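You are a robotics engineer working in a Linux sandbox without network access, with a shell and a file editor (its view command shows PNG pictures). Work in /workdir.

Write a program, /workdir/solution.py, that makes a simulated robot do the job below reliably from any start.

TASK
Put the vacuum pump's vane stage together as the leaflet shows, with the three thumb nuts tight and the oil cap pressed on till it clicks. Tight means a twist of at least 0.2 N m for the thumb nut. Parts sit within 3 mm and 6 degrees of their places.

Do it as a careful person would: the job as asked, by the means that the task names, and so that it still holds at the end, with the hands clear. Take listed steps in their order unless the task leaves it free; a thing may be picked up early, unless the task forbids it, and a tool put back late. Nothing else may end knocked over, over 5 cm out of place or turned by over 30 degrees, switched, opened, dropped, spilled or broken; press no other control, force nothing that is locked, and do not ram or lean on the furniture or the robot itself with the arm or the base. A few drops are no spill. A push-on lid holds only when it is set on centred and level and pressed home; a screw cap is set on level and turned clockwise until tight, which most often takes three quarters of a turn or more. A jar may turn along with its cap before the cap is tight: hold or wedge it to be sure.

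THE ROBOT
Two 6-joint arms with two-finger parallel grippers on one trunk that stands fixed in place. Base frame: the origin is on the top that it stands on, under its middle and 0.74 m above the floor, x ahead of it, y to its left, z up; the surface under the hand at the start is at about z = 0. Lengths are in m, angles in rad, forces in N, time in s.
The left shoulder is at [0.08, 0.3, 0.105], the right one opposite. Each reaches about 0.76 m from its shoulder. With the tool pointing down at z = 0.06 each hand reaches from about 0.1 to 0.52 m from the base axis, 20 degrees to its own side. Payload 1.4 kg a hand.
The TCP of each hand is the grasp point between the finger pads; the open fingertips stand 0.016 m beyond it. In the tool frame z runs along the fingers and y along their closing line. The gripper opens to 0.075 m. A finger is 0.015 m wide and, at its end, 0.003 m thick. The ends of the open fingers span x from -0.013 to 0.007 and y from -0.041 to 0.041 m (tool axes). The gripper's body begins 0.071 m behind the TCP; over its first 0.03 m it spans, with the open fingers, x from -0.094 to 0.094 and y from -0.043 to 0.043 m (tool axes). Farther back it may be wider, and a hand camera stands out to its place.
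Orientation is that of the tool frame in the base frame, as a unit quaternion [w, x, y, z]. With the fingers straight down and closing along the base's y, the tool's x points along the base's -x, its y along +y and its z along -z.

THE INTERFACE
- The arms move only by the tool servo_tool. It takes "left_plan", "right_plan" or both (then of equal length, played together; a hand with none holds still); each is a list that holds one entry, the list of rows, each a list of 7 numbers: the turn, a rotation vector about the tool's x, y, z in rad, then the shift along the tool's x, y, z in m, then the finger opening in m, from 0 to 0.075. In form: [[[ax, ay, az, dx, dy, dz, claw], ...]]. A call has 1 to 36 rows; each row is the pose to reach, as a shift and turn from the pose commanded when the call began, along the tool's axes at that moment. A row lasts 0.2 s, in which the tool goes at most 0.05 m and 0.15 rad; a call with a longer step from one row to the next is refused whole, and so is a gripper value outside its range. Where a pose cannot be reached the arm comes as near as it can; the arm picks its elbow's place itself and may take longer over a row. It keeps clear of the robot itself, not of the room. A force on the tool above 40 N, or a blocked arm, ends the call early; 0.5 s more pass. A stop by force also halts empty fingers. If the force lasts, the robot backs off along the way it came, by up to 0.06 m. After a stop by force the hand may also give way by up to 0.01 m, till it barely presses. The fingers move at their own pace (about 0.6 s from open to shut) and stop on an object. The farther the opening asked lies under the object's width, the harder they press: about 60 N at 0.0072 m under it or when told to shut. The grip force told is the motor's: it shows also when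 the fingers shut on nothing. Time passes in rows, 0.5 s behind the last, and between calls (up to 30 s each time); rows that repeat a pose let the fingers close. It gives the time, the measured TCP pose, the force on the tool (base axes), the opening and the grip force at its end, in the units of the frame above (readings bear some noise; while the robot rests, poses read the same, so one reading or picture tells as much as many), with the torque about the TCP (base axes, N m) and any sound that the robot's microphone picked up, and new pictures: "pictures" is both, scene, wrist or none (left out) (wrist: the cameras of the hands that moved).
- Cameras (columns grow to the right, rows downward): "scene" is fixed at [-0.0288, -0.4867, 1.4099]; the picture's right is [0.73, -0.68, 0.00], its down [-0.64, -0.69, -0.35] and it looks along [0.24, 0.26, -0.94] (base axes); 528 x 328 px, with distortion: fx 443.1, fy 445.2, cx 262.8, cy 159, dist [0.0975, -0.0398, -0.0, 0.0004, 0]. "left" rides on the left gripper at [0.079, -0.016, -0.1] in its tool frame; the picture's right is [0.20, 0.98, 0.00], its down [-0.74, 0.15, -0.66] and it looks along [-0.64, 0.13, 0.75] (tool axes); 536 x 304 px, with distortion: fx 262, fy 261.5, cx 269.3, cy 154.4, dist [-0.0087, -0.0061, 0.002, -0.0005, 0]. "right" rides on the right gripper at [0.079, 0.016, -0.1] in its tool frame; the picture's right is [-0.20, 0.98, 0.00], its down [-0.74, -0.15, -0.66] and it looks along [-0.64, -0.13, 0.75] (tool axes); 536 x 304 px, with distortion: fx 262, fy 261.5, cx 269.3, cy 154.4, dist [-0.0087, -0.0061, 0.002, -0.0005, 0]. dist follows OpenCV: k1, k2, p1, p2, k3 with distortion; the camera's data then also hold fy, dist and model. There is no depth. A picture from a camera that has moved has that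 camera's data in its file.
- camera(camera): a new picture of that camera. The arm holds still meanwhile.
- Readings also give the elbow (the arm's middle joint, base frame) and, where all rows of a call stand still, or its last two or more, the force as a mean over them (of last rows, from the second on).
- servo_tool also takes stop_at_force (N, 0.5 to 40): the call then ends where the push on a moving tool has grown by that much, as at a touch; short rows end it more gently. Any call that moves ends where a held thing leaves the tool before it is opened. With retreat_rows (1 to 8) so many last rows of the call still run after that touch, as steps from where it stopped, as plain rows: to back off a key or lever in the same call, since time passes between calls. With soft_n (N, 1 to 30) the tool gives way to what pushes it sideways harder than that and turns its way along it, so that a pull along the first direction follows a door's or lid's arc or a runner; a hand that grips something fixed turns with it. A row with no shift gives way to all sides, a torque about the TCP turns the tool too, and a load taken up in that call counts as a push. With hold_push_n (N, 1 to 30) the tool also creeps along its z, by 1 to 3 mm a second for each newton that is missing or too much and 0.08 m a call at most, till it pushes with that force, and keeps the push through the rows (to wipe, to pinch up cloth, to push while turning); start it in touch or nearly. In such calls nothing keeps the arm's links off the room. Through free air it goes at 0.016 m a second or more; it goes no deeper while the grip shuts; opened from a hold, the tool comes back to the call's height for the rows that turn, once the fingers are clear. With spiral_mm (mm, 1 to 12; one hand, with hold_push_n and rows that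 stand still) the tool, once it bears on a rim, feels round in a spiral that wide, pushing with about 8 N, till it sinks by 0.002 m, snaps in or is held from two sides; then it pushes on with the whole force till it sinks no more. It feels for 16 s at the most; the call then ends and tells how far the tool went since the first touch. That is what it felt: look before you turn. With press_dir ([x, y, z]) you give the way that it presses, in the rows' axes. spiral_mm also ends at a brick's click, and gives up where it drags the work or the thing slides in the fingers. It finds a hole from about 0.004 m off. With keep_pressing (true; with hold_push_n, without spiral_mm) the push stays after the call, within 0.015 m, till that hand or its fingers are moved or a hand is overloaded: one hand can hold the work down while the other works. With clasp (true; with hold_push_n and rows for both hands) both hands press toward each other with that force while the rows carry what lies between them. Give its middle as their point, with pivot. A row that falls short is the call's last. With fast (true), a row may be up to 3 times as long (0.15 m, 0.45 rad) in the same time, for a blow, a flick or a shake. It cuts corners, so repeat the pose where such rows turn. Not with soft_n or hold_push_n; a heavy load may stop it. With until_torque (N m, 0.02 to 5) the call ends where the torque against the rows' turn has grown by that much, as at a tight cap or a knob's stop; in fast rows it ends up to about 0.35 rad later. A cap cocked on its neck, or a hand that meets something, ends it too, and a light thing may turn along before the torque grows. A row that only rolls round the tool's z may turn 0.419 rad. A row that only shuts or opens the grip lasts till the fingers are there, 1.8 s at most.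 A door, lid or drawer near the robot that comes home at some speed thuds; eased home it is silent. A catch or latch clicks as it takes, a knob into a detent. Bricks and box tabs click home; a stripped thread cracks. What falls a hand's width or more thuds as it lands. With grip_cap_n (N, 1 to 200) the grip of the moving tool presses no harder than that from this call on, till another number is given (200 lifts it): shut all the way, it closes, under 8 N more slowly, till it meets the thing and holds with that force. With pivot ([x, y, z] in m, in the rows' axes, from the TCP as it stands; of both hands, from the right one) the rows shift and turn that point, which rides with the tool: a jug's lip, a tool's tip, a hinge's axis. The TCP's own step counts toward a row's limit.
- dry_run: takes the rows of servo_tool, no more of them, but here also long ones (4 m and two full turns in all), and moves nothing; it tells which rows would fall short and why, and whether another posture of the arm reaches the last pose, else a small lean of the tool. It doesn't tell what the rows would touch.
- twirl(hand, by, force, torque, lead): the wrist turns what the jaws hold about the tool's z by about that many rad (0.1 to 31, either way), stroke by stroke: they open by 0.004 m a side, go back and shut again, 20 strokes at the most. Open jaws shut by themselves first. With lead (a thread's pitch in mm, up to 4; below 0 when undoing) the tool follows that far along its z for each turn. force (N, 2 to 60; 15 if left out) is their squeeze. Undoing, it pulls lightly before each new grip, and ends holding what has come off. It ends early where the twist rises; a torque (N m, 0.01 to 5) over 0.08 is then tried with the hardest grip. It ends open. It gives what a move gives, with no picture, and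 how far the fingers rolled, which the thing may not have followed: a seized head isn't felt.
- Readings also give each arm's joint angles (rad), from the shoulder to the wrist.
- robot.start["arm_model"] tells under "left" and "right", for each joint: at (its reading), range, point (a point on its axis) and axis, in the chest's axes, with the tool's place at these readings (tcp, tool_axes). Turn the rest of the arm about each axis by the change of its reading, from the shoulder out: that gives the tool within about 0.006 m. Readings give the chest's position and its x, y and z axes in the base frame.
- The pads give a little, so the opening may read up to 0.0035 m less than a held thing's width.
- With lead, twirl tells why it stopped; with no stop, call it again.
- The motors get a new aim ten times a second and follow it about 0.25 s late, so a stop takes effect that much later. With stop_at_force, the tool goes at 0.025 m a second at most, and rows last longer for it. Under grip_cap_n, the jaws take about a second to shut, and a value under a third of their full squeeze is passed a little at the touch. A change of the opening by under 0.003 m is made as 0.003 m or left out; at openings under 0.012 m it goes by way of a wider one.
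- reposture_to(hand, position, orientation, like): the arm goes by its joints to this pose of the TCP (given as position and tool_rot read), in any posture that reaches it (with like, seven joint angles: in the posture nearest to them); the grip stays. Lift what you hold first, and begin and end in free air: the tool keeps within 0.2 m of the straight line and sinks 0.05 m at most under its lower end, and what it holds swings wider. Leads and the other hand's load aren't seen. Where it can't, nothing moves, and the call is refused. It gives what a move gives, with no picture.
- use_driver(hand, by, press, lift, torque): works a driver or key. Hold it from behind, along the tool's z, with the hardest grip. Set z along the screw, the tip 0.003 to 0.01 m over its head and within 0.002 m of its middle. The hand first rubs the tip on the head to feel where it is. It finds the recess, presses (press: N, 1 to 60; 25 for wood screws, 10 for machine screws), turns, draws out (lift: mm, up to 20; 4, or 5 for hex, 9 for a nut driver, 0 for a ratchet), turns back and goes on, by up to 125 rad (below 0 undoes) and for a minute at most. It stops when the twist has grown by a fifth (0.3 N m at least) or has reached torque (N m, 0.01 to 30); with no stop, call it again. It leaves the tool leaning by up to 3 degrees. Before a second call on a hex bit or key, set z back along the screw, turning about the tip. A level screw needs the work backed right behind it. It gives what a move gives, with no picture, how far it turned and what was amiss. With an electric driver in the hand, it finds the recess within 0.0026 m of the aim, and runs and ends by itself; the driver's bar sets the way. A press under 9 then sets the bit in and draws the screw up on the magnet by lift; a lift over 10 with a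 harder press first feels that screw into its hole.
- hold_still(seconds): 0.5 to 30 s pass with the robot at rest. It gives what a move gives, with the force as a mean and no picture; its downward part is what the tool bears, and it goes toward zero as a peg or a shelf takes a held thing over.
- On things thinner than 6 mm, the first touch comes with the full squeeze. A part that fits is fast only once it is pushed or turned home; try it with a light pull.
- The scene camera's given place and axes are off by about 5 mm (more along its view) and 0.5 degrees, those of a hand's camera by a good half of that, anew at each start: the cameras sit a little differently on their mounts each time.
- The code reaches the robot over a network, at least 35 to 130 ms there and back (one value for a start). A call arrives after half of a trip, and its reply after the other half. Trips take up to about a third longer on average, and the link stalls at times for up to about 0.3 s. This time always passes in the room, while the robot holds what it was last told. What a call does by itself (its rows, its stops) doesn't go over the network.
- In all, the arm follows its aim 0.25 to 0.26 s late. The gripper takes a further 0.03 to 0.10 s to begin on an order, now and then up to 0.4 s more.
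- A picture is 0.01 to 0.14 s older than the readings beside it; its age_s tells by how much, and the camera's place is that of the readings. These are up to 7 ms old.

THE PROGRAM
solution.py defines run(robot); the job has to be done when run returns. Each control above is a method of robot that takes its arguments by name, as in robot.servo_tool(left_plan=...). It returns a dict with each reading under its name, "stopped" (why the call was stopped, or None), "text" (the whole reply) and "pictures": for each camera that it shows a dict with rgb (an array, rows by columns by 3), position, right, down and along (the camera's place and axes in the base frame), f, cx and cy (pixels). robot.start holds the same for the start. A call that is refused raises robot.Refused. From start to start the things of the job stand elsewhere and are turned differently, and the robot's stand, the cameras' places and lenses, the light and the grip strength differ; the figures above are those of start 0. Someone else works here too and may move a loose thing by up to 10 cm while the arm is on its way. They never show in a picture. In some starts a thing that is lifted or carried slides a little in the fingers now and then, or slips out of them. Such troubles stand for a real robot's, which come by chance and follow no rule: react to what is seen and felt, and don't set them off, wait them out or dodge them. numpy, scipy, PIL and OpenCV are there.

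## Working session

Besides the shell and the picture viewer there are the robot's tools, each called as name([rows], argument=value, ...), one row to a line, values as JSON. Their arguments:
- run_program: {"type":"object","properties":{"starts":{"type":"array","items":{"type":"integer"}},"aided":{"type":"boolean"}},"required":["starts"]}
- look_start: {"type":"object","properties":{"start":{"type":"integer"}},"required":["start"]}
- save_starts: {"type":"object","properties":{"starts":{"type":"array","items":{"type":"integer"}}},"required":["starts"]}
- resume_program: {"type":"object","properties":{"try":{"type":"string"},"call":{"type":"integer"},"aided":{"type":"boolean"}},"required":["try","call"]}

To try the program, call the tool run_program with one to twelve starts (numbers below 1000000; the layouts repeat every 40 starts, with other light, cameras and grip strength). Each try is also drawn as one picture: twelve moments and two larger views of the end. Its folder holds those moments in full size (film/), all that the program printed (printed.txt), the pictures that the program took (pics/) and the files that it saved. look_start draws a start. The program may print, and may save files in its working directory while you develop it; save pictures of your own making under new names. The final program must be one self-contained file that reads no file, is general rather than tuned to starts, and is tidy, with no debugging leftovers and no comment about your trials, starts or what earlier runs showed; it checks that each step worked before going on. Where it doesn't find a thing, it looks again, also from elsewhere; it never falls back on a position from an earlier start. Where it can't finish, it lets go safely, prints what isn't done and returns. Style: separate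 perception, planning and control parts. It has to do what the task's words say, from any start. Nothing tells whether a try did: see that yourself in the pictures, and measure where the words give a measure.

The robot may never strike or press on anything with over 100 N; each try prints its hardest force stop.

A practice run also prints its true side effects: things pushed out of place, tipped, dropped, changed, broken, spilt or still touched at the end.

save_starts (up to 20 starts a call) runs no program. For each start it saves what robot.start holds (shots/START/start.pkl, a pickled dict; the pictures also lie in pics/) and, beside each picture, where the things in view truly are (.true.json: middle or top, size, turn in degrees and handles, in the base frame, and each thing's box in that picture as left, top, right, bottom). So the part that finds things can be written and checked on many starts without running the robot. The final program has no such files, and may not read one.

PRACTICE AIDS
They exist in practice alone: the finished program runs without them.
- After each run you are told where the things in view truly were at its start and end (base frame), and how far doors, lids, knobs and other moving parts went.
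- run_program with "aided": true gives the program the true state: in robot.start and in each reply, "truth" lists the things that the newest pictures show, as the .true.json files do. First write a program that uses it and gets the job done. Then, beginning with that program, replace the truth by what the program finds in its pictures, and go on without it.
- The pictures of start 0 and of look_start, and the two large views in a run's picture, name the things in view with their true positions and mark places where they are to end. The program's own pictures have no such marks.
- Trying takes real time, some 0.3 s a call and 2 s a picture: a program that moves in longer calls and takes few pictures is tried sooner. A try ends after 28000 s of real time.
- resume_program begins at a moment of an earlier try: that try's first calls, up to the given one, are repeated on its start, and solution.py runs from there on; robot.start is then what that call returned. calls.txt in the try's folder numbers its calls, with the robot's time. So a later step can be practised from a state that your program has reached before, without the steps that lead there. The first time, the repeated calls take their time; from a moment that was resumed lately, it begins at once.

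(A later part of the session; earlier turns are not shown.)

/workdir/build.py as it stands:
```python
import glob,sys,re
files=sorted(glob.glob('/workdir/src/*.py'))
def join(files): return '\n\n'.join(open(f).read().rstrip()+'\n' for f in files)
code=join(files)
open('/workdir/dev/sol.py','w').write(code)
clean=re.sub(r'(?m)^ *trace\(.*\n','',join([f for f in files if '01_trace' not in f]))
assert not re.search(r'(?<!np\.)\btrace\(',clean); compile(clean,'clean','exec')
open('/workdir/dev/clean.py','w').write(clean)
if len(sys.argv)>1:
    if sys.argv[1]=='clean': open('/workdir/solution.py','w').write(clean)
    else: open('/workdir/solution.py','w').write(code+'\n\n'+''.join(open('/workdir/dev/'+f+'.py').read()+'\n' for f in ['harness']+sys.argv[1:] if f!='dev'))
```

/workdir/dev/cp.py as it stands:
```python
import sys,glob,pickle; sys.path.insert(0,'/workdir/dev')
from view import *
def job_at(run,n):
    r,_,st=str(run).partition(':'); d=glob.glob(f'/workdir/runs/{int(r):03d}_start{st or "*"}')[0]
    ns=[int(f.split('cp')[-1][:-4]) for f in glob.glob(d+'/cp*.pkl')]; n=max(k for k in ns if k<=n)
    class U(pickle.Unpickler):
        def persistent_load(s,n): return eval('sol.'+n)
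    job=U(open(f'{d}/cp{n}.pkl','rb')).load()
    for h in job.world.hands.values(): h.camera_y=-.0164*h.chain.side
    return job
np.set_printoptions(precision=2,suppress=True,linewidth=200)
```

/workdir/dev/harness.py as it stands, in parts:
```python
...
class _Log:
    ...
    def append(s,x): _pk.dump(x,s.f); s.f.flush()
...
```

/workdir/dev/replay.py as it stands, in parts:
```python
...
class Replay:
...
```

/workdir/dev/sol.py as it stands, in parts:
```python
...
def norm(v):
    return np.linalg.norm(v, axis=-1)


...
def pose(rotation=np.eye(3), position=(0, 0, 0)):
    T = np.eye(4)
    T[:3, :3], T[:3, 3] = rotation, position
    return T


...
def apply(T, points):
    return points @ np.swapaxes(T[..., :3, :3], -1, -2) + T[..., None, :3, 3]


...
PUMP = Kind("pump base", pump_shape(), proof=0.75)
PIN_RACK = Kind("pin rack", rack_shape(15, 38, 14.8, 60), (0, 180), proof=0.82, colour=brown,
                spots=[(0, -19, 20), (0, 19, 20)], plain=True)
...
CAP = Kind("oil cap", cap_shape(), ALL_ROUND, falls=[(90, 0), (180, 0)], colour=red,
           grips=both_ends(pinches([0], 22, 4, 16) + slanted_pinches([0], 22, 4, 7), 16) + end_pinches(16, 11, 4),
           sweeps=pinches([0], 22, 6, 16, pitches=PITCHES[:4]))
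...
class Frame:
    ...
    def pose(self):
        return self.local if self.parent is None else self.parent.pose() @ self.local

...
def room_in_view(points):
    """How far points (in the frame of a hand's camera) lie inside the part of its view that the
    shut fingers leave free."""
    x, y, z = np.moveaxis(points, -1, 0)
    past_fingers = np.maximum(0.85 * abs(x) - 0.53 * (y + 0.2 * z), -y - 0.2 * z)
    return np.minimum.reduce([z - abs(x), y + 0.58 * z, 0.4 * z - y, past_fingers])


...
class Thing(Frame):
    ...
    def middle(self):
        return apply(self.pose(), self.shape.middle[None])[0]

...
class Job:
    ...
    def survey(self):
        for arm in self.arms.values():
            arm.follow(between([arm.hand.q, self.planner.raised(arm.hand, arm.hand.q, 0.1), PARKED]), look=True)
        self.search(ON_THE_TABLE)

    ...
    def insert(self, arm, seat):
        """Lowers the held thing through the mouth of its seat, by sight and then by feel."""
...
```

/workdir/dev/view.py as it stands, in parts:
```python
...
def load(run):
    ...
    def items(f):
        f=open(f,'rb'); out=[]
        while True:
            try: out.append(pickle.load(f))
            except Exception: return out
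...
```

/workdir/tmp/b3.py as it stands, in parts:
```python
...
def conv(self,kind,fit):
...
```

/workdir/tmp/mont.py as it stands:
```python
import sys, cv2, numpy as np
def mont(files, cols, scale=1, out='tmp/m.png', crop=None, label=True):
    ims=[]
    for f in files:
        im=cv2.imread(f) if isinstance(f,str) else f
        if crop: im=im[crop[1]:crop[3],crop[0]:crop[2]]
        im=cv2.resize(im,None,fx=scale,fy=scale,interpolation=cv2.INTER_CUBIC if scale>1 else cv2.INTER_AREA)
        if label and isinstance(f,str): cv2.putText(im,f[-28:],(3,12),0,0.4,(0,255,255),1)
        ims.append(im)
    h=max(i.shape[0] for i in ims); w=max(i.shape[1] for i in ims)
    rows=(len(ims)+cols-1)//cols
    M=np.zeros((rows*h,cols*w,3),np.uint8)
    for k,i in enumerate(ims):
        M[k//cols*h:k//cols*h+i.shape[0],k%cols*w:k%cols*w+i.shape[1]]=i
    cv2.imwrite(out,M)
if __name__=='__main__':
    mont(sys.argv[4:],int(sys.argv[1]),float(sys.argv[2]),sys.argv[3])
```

run_program(starts=[130,100,101,102,103,104,105,106,107,108,109,110])

```text
start 130: the program ran to its end; ended at 1445 s after 606 calls; force stops 0; side effects: none; picture: runs/046_start130/film.png
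truly, at the start (base frame, m): dowel pin middle [0.38, 0.332, 0.021], turned -90.0 degrees; dowel pin middle [0.38, 0.288, 0.021], turned -90.0 degrees; slotted rotor middle [0.166, 0.364, 0.014], turned -35.0 degrees; stator ring middle [0.132, -0.109, 0.014], turned -56.0 degrees; end cover middle [0.357, -0.324, 0.016], turned 172.0 degrees; thumb nut middle [0.446, 0.012, 0.011], turned 88.0 degrees; thumb nut middle [0.176, 0.039, 0.011], turned -175.0 degrees; thumb nut middle [0.441, -0.066, 0.011], turned -95.0 degrees; oil cap middle [0.372, 0.178, 0.008], turned 14.0 degrees; leaflet middle [0.615, -0.166, 0.133], turned -95.0 degrees; oil can middle [0.66, 0.5, 0.093], turned -75.0 degrees; parts bin middle [0.62, -0.58, 0.063], turned -92.0 degrees
truly, at the end (base frame, m): dowel pin middle [0.324, 0.041, 0.057], turned 89.0 degrees; stator ring middle [0.309, 0.001, 0.066], turned -90.0 degrees; end cover middle [0.295, -0.008, 0.095], turned 150.0 degrees; thumb nut middle [0.277, 0.041, 0.099], turned 16.0 degrees; thumb nut middle [0.347, 0.0, 0.099], turned 103.0 degrees; thumb nut middle [0.277, -0.041, 0.099], turned -163.0 degrees; oil cap middle [0.3, 0.001, 0.11], turned 59.0 degrees
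oil cap: it is not where it seemed to be
The vane stage is together, the nuts are tight and the cap is on.

start 100: the program ran to its end; ended at 325 s after 107 calls; force stops 0; side effects: none; picture: runs/046_start100/film.png
truly, at the start (base frame, m): dowel pin middle [0.38, 0.432, 0.021], turned -90.0 degrees; dowel pin middle [0.38, 0.388, 0.021], turned -90.0 degrees; slotted rotor middle [0.412, 0.516, 0.014], turned -1.0 degrees; stator ring middle [0.149, 0.072, 0.014], turned 169.0 degrees; vane middle [0.23, -0.083, 0.018], turned 0.0 degrees; vane middle [0.23, -0.121, 0.018], turned 0.0 degrees; vane middle [0.23, -0.159, 0.018], turned 0.0 degrees; vane middle [0.23, -0.197, 0.018], turned 0.0 degrees; end cover middle [0.342, -0.16, 0.016], turned -4.0 degrees; thumb nut middle [0.141, -0.177, 0.011], turned -18.0 degrees; thumb nut middle [0.194, -0.019, 0.011], turned -92.0 degrees; thumb nut middle [0.324, -0.035, 0.011], turned 150.0 degrees; oil cap middle [0.308, 0.489, 0.008], turned 104.0 degrees; leaflet middle [0.585, -0.164, 0.133], turned -82.0 degrees; parts bin middle [0.62, -0.48, 0.063], turned -92.0 degrees; oil can middle [0.66, 0.6, 0.093], turned -75.0 degrees
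truly, at the end (base frame, m): dowel pin middle [0.38, 0.432, 0.021], turned -90.0 degrees; dowel pin middle [0.38, 0.388, 0.021], turned -90.0 degrees; slotted rotor middle [0.412, 0.516, 0.014], turned -1.0 degrees; stator ring middle [0.149, 0.072, 0.014], turned 169.0 degrees; vane middle [0.23, -0.083, 0.018], turned 0.0 degrees; vane middle [0.23, -0.121, 0.018], turned 0.0 degrees; vane middle [0.23, -0.159, 0.018], turned 0.0 degrees; vane middle [0.23, -0.197, 0.018], turned 0.0 degrees; end cover middle [0.342, -0.16, 0.016], turned -4.0 degrees; thumb nut middle [0.141, -0.177, 0.011], turned -18.0 degrees; thumb nut middle [0.194, -0.019, 0.011], turned -92.0 degrees; thumb nut middle [0.324, -0.035, 0.011], turned 150.0 degrees
found no oil cap
Not done: 2 x dowel pin, 1 x rotor, 1 x stator ring, 4 x vane, 1 x end cover, 3 x thumb nut, 1 x oil cap.

start 101: the program ran to its end; ended at 1507 s after 603 calls; force stops 0; side effects: none; picture: runs/046_start101/film.png
truly, at the start (base frame, m): dowel pin middle [0.38, 0.132, 0.021], turned -90.0 degrees; slotted rotor middle [0.225, 0.014, 0.014], turned -148.0 degrees; stator ring middle [0.11, -0.137, 0.014], turned -109.0 degrees; vane middle [0.23, -0.383, 0.018], turned 0.0 degrees; vane middle [0.23, -0.421, 0.018], turned 0.0 degrees; vane middle [0.23, -0.459, 0.018], turned 0.0 degrees; vane middle [0.23, -0.497, 0.018], turned 0.0 degrees; end cover middle [0.129, -0.436, 0.016], turned 14.0 degrees; thumb nut middle [0.516, -0.194, 0.011], turned -40.0 degrees; thumb nut middle [0.352, -0.379, 0.011], turned -49.0 degrees; oil cap middle [0.448, -0.259, 0.008], turned -38.0 degrees; leaflet middle [0.623, -0.459, 0.133], turned -89.0 degrees; oil can middle [0.66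, 0.3, 0.093], turned -75.0 degrees
truly, at the end (base frame, m): dowel pin middle [0.324, -0.241, 0.057], turned -164.0 degrees; dowel pin middle [0.324, -0.159, 0.057], turned -134.0 degrees; slotted rotor middle [0.297, -0.2, 0.066], turned 0.0 degrees; stator ring middle [0.309, -0.2, 0.066], turned -90.0 degrees; end cover middle [0.295, -0.191, 0.095], turned 30.0 degrees; thumb nut middle [0.347, -0.2, 0.099], turned 96.0 degrees; thumb nut middle [0.277, -0.241, 0.099], turned 0.0 degrees; thumb nut middle [0.277, -0.159, 0.099], turned -61.0 degrees; oil cap middle [0.3, -0.199, 0.11], turned -95.0 degrees; leaflet middle [0.623, -0.459, 0.133], turned -89.0 degrees
rotor: it slipped out of the fingers
stator ring: the fingers do not get to it
vane: it slipped out of the fingers
The vane stage is together, the nuts are tight and the cap is on.

start 102: the program ran to its end; ended at 1536 s after 642 calls; force stops 0; side effects: none; picture: runs/046_start102/film.png
truly, at the start (base frame, m): dowel pin middle [0.38, 0.232, 0.021], turned -90.0 degrees; dowel pin middle [0.38, 0.188, 0.021], turned -90.0 degrees; slotted rotor middle [0.207, 0.233, 0.014], turned -16.0 degrees; stator ring middle [0.12, -0.104, 0.014], turned 91.0 degrees; vane middle [0.23, -0.283, 0.018], turned 0.0 degrees; vane middle [0.23, -0.321, 0.018], turned 0.0 degrees; vane middle [0.23, -0.359, 0.018], turned 0.0 degrees; vane middle [0.23, -0.397, 0.018], turned 0.0 degrees; end cover middle [0.324, -0.554, 0.016], turned 61.0 degrees; thumb nut middle [0.432, -0.263, 0.011], turned 28.0 degrees; thumb nut middle [0.295, -0.374, 0.011], turned 78.0 degrees; thumb nut middle [0.382, -0.232, 0.011], turned 62.0 degrees; oil cap middle [0.463, -0.08, 0.008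], turned 63.0 degrees; leaflet middle [0.617, -0.349, 0.133], turned -90.0 degrees; oil can middle [0.66, 0.4, 0.093], turned -75.0 degrees
truly, at the end (base frame, m): dowel pin middle [0.323, -0.059, 0.057], turned -47.0 degrees; dowel pin middle [0.323, -0.141, 0.057], turned -18.0 degrees; stator ring middle [0.309, -0.1, 0.066], turned -90.0 degrees; end cover middle [0.295, -0.091, 0.096], turned 30.0 degrees; thumb nut middle [0.277, -0.141, 0.099], turned -45.0 degrees; thumb nut middle [0.277, -0.059, 0.099], turned 124.0 degrees; thumb nut middle [0.347, -0.1, 0.099], turned 81.0 degrees; oil cap middle [0.3, -0.099, 0.11], turned -12.0 degrees; leaflet middle [0.617, -0.349, 0.133], turned -90.0 degrees
thumb nut: it slipped out of the fingers
thumb nut: it is not where it seemed to be
The vane stage is together, the nuts are tight and the cap is on.

start 103: the program ran to its end; ended at 1759 s after 787 calls; force stops 0; side effects: none; picture: runs/046_start103/film.png
truly, at the start (base frame, m): dowel pin middle [0.38, 0.182, 0.021], turned -90.0 degrees; slotted rotor middle [0.224, 0.177, 0.014], turned -79.0 degrees; stator ring middle [0.403, 0.024, 0.014], turned -9.0 degrees; vane middle [0.23, -0.333, 0.018], turned 0.0 degrees; vane middle [0.23, -0.371, 0.018], turned 0.0 degrees; vane middle [0.23, -0.409, 0.018], turned 0.0 degrees; vane middle [0.23, -0.447, 0.018], turned 0.0 degrees; end cover middle [0.406, -0.317, 0.016], turned -75.0 degrees; thumb nut middle [0.14, -0.149, 0.011], turned 159.0 degrees; thumb nut middle [0.131, -0.331, 0.011], turned 91.0 degrees; thumb nut middle [0.378, -0.146, 0.011], turned 47.0 degrees; oil cap middle [0.186, -0.01, 0.008], turned -86.0 degrees; oil can middle [0.66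, 0.35, 0.093], turned -75.0 degrees; leaflet middle [0.605, -0.326, 0.133], turned -95.0 degrees
truly, at the end (base frame, m): dowel pin middle [0.323, -0.109, 0.057], turned -17.0 degrees; stator ring middle [0.309, -0.15, 0.066], turned -90.0 degrees; end cover middle [0.31, -0.15, 0.095], turned -90.0 degrees; thumb nut middle [0.347, -0.15, 0.099], turned -94.0 degrees; thumb nut middle [0.277, -0.191, 0.099], turned 138.0 degrees; thumb nut middle [0.277, -0.109, 0.099], turned -179.0 degrees; oil cap middle [0.3, -0.149, 0.11], turned -162.0 degrees; leaflet middle [0.605, -0.326, 0.133], turned -95.0 degrees
thumb nut: the fingers do not get to it
thumb nut: the fingers do not get to it
thumb nut: the fingers do not get to it
thumb nut: the fingers do not get to it
thumb nut: no grip on it is left to try
The vane stage is together, the nuts are tight and the cap is on.

start 104: the program ran to its end; ended at 1474 s after 679 calls; force stops 0; side effects: none; picture: runs/046_start104/film.png
truly, at the start (base frame, m): dowel pin middle [0.38, 0.232, 0.021], turned -90.0 degrees; dowel pin middle [0.38, 0.188, 0.021], turned -90.0 degrees; slotted rotor middle [0.165, -0.019, 0.014], turned 152.0 degrees; stator ring middle [0.431, 0.063, 0.014], turned -79.0 degrees; vane middle [0.23, -0.283, 0.018], turned 0.0 degrees; vane middle [0.23, -0.321, 0.018], turned 0.0 degrees; vane middle [0.23, -0.359, 0.018], turned 0.0 degrees; vane middle [0.23, -0.397, 0.018], turned 0.0 degrees; end cover middle [0.367, -0.397, 0.016], turned -170.0 degrees; thumb nut middle [0.154, -0.214, 0.011], turned -121.0 degrees; thumb nut middle [0.165, -0.161, 0.011], turned 6.0 degrees; thumb nut middle [0.427, -0.057, 0.011], turned 9.0 degrees; oil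 cap middle [0.193, -0.089, 0.008], turned -112.0 degrees; leaflet middle [0.555, -0.301, 0.133], turned -91.0 degrees; oil can middle [0.66, 0.4, 0.093], turned -75.0 degrees
truly, at the end (base frame, m): stator ring middle [0.309, -0.1, 0.066], turned -90.0 degrees; end cover middle [0.295, -0.108, 0.095], turned 150.0 degrees; thumb nut middle [0.277, -0.141, 0.099], turned 13.0 degrees; thumb nut middle [0.277, -0.059, 0.099], turned -6.0 degrees; thumb nut middle [0.347, -0.1, 0.099], turned -91.0 degrees; oil cap middle [0.3, -0.1, 0.11], turned 159.0 degrees; leaflet middle [0.555, -0.301, 0.133], turned -91.0 degrees
The vane stage is together, the nuts are tight and the cap is on.

start 105: the program ran to its end; ended at 1443 s after 660 calls; force stops 0; side effects: none; picture: runs/046_start105/film.png
truly, at the start (base frame, m): dowel pin middle [0.38, 0.332, 0.021], turned -90.0 degrees; dowel pin middle [0.38, 0.288, 0.021], turned -90.0 degrees; slotted rotor middle [0.143, 0.173, 0.014], turned 34.0 degrees; stator ring middle [0.558, 0.154, 0.014], turned -6.0 degrees; vane middle [0.23, -0.183, 0.018], turned 0.0 degrees; vane middle [0.23, -0.221, 0.018], turned 0.0 degrees; vane middle [0.23, -0.259, 0.018], turned 0.0 degrees; vane middle [0.23, -0.297, 0.018], turned 0.0 degrees; end cover middle [0.179, -0.424, 0.016], turned 135.0 degrees; thumb nut middle [0.298, -0.162, 0.011], turned 45.0 degrees; thumb nut middle [0.419, -0.03, 0.011], turned -144.0 degrees; thumb nut middle [0.407, -0.207, 0.011], turned 100.0 degrees; leaflet middle [0.623, -0.184, 0.133], turned -83.0 degrees; oil can middle [0.66, 0.5, 0.093], turned -75.0 degrees; parts bin middle [0.62, -0.58, 0.063], turned -92.0 degrees
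truly, at the end (base frame, m): stator ring middle [0.309, 0.0, 0.066], turned -90.0 degrees; end cover middle [0.31, 0.001, 0.095], turned -90.0 degrees; thumb nut middle [0.347, 0.0, 0.099], turned -49.0 degrees; thumb nut middle [0.277, -0.041, 0.099], turned -148.0 degrees; thumb nut middle [0.277, 0.041, 0.099], turned 175.0 degrees; oil cap middle [0.3, 0.001, 0.11], turned -1.0 degrees
end cover: it slipped out of the fingers
The vane stage is together, the nuts are tight and the cap is on.

start 106: the program ran to its end; ended at 1462 s after 630 calls; force stops 0; side effects: none; picture: runs/046_start106/film.png
truly, at the start (base frame, m): dowel pin middle [0.38, 0.332, 0.021], turned -90.0 degrees; dowel pin middle [0.38, 0.288, 0.021], turned -90.0 degrees; slotted rotor middle [0.555, 0.199, 0.014], turned 107.0 degrees; stator ring middle [0.261, 0.197, 0.014], turned -37.0 degrees; vane middle [0.23, -0.259, 0.018], turned 0.0 degrees; vane middle [0.23, -0.297, 0.018], turned 0.0 degrees; end cover middle [0.342, -0.334, 0.016], turned -76.0 degrees; thumb nut middle [0.442, 0.062, 0.011], turned -1.0 degrees; thumb nut middle [0.082, -0.085, 0.011], turned 64.0 degrees; thumb nut middle [0.363, -0.178, 0.011], turned -37.0 degrees; oil cap middle [0.369, 0.181, 0.008], turned -103.0 degrees; leaflet middle [0.56, -0.227, 0.133], turned -92.0 degrees; oil can middle [0.66, 0.5, 0.093], turned -75.0 degrees; parts bin middle [0.62, -0.58, 0.063], turned -92.0 degrees
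truly, at the end (base frame, m): stator ring middle [0.309, 0.0, 0.066], turned -90.0 degrees; end cover middle [0.31, 0.001, 0.095], turned -90.0 degrees; thumb nut middle [0.277, 0.041, 0.099], turned 19.0 degrees; thumb nut middle [0.277, -0.041, 0.099], turned -3.0 degrees; thumb nut middle [0.347, 0.0, 0.099], turned -105.0 degrees; oil cap middle [0.3, 0.001, 0.11], turned -17.0 degrees; leaflet middle [0.56, -0.227, 0.133], turned -92.0 degrees
oil cap: it is not where it seemed to be
The vane stage is together, the nuts are tight and the cap is on.

start 107: the program ran to its end; ended at 1549 s after 650 calls; force stops 0; side effects: none; picture: runs/046_start107/film.png
truly, at the start (base frame, m): dowel pin middle [0.38, 0.282, 0.021], turned -90.0 degrees; dowel pin middle [0.38, 0.238, 0.021], turned -90.0 degrees; slotted rotor middle [0.225, 0.122, 0.014], turned 2.0 degrees; stator ring middle [0.256, 0.365, 0.014], turned -132.0 degrees; vane middle [0.23, -0.233, 0.018], turned 0.0 degrees; vane middle [0.23, -0.271, 0.018], turned 0.0 degrees; vane middle [0.23, -0.309, 0.018], turned 0.0 degrees; vane middle [0.23, -0.347, 0.018], turned 0.0 degrees; end cover middle [0.353, -0.426, 0.016], turned -129.0 degrees; thumb nut middle [0.133, 0.025, 0.011], turned -90.0 degrees; thumb nut middle [0.353, -0.187, 0.011], turned -138.0 degrees; thumb nut middle [0.547, -0.01, 0.011], turned -34.0 degrees; oil cap middle [0.152, 0.238, 0.008], turned -85.0 degrees; leaflet middle [0.593, -0.31, 0.133], turned -77.0 degrees; oil can middle [0.66, 0.45, 0.093], turned -75.0 degrees; parts bin middle [0.62, -0.63, 0.063], turned -92.0 degrees
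truly, at the end (base frame, m): stator ring middle [0.309, -0.05, 0.066], turned -90.0 degrees; end cover middle [0.295, -0.041, 0.095], turned 30.0 degrees; thumb nut middle [0.347, -0.05, 0.099], turned -147.0 degrees; thumb nut middle [0.277, -0.009, 0.099], turned -137.0 degrees; thumb nut middle [0.277, -0.091, 0.099], turned -5.0 degrees; oil cap middle [0.3, -0.049, 0.11], turned 128.0 degrees; leaflet middle [0.593, -0.31, 0.133], turned -77.0 degrees
thumb nut: it is not where it seemed to be
The vane stage is together, the nuts are tight and the cap is on.

start 108: the program ran to its end; ended at 1443 s after 611 calls; force stops 0; side effects: none; picture: runs/046_start108/film.png
truly, at the start (base frame, m): dowel pin middle [0.38, 0.332, 0.021], turned -90.0 degrees; dowel pin middle [0.38, 0.288, 0.021], turned -90.0 degrees; slotted rotor middle [0.512, 0.276, 0.014], turned -34.0 degrees; stator ring middle [0.18, -0.099, 0.014], turned 29.0 degrees; vane middle [0.23, -0.183, 0.018], turned 0.0 degrees; vane middle [0.23, -0.221, 0.018], turned 0.0 degrees; vane middle [0.23, -0.259, 0.018], turned 0.0 degrees; vane middle [0.23, -0.297, 0.018], turned 0.0 degrees; end cover middle [0.358, -0.38, 0.016], turned 97.0 degrees; thumb nut middle [0.325, -0.13, 0.011], turned -157.0 degrees; thumb nut middle [0.415, 0.056, 0.011], turned -158.0 degrees; thumb nut middle [0.448, -0.102, 0.011], turned 15.0 degrees; oil cap middle [0.308, 0.166, 0.008], turned 147.0 degrees; leaflet middle [0.615, -0.206, 0.133], turned -97.0 degrees; oil can middle [0.66, 0.5, 0.093], turned -75.0 degrees; parts bin middle [0.62, -0.58, 0.063], turned -92.0 degrees
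truly, at the end (base frame, m): dowel pin middle [0.323, 0.041, 0.057], turned -47.0 degrees; stator ring middle [0.309, 0.0, 0.066], turned -90.0 degrees; end cover middle [0.295, -0.008, 0.096], turned 150.0 degrees; thumb nut middle [0.347, 0.0, 0.099], turned 6.0 degrees; thumb nut middle [0.277, 0.041, 0.099], turned -139.0 degrees; thumb nut middle [0.277, -0.041, 0.099], turned 57.0 degrees; oil cap middle [0.3, 0.0, 0.11], turned -124.0 degrees
The vane stage is together, the nuts are tight and the cap is on.

start 109: the program ran to its end; ended at 1398 s after 561 calls; force stops 0; side effects: none; picture: runs/046_start109/film.png
truly, at the start (base frame, m): dowel pin middle [0.38, 0.432, 0.021], turned -90.0 degrees; dowel pin middle [0.38, 0.388, 0.021], turned -90.0 degrees; slotted rotor middle [0.249, 0.576, 0.014], turned 177.0 degrees; stator ring middle [0.133, 0.446, 0.014], turned -175.0 degrees; end cover middle [0.327, -0.25, 0.016], turned -127.0 degrees; thumb nut middle [0.147, 0.053, 0.011], turned -98.0 degrees; thumb nut middle [0.169, -0.014, 0.011], turned 135.0 degrees; thumb nut middle [0.298, -0.06, 0.011], turned -33.0 degrees; oil cap middle [0.458, 0.12, 0.008], turned -20.0 degrees; leaflet middle [0.567, -0.159, 0.133], turned -87.0 degrees; parts bin middle [0.62, -0.48, 0.063], turned -92.0 degrees; oil can middle [0.66, 0.6, 0.093], turned -75.0 degrees
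truly, at the end (base frame, m): dowel pin middle [0.323, 0.059, 0.057], turned 61.0 degrees; stator ring middle [0.309, 0.1, 0.066], turned -90.0 degrees; end cover middle [0.295, 0.092, 0.096], turned 150.0 degrees; thumb nut middle [0.277, 0.141, 0.099], turned 40.0 degrees; thumb nut middle [0.347, 0.1, 0.099], turned 105.0 degrees; thumb nut middle [0.277, 0.059, 0.099], turned 35.0 degrees; oil cap middle [0.3, 0.101, 0.11], turned 40.0 degrees
The vane stage is together, the nuts are tight and the cap is on.

start 110: the program ran to its end; ended at 1622 s after 730 calls; force stops 0; side effects: none; picture: runs/046_start110/film.png
truly, at the start (base frame, m): dowel pin middle [0.38, 0.332, 0.021], turned -90.0 degrees; dowel pin middle [0.38, 0.288, 0.021], turned -90.0 degrees; slotted rotor middle [0.481, 0.362, 0.014], turned -179.0 degrees; stator ring middle [0.156, 0.108, 0.014], turned -39.0 degrees; end cover middle [0.319, -0.443, 0.016], turned 84.0 degrees; thumb nut middle [0.282, 0.128, 0.011], turned 94.0 degrees; thumb nut middle [0.097, -0.102, 0.011], turned -19.0 degrees; thumb nut middle [0.397, -0.126, 0.011], turned 178.0 degrees; oil cap middle [0.168, -0.093, 0.008], turned -54.0 degrees; leaflet middle [0.589, -0.2, 0.133], turned -89.0 degrees; oil can middle [0.66, 0.5, 0.093], turned -75.0 degrees; parts bin middle [0.62, -0.58, 0.063], turned -92.0 degrees
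truly, at the end (base frame, m): dowel pin middle [0.323, 0.041, 0.057], turned 60.0 degrees; stator ring middle [0.309, 0.0, 0.066], turned -90.0 degrees; end cover middle [0.295, 0.009, 0.096], turned 30.0 degrees; thumb nut middle [0.277, 0.041, 0.099], turned 7.0 degrees; thumb nut middle [0.347, 0.0, 0.099], turned 28.0 degrees; thumb nut middle [0.277, -0.041, 0.099], turned 178.0 degrees; oil cap middle [0.3, 0.001, 0.11], turned -25.0 degrees
vane: it slipped out of the fingers
The vane stage is together, the nuts are tight and the cap is on.
```

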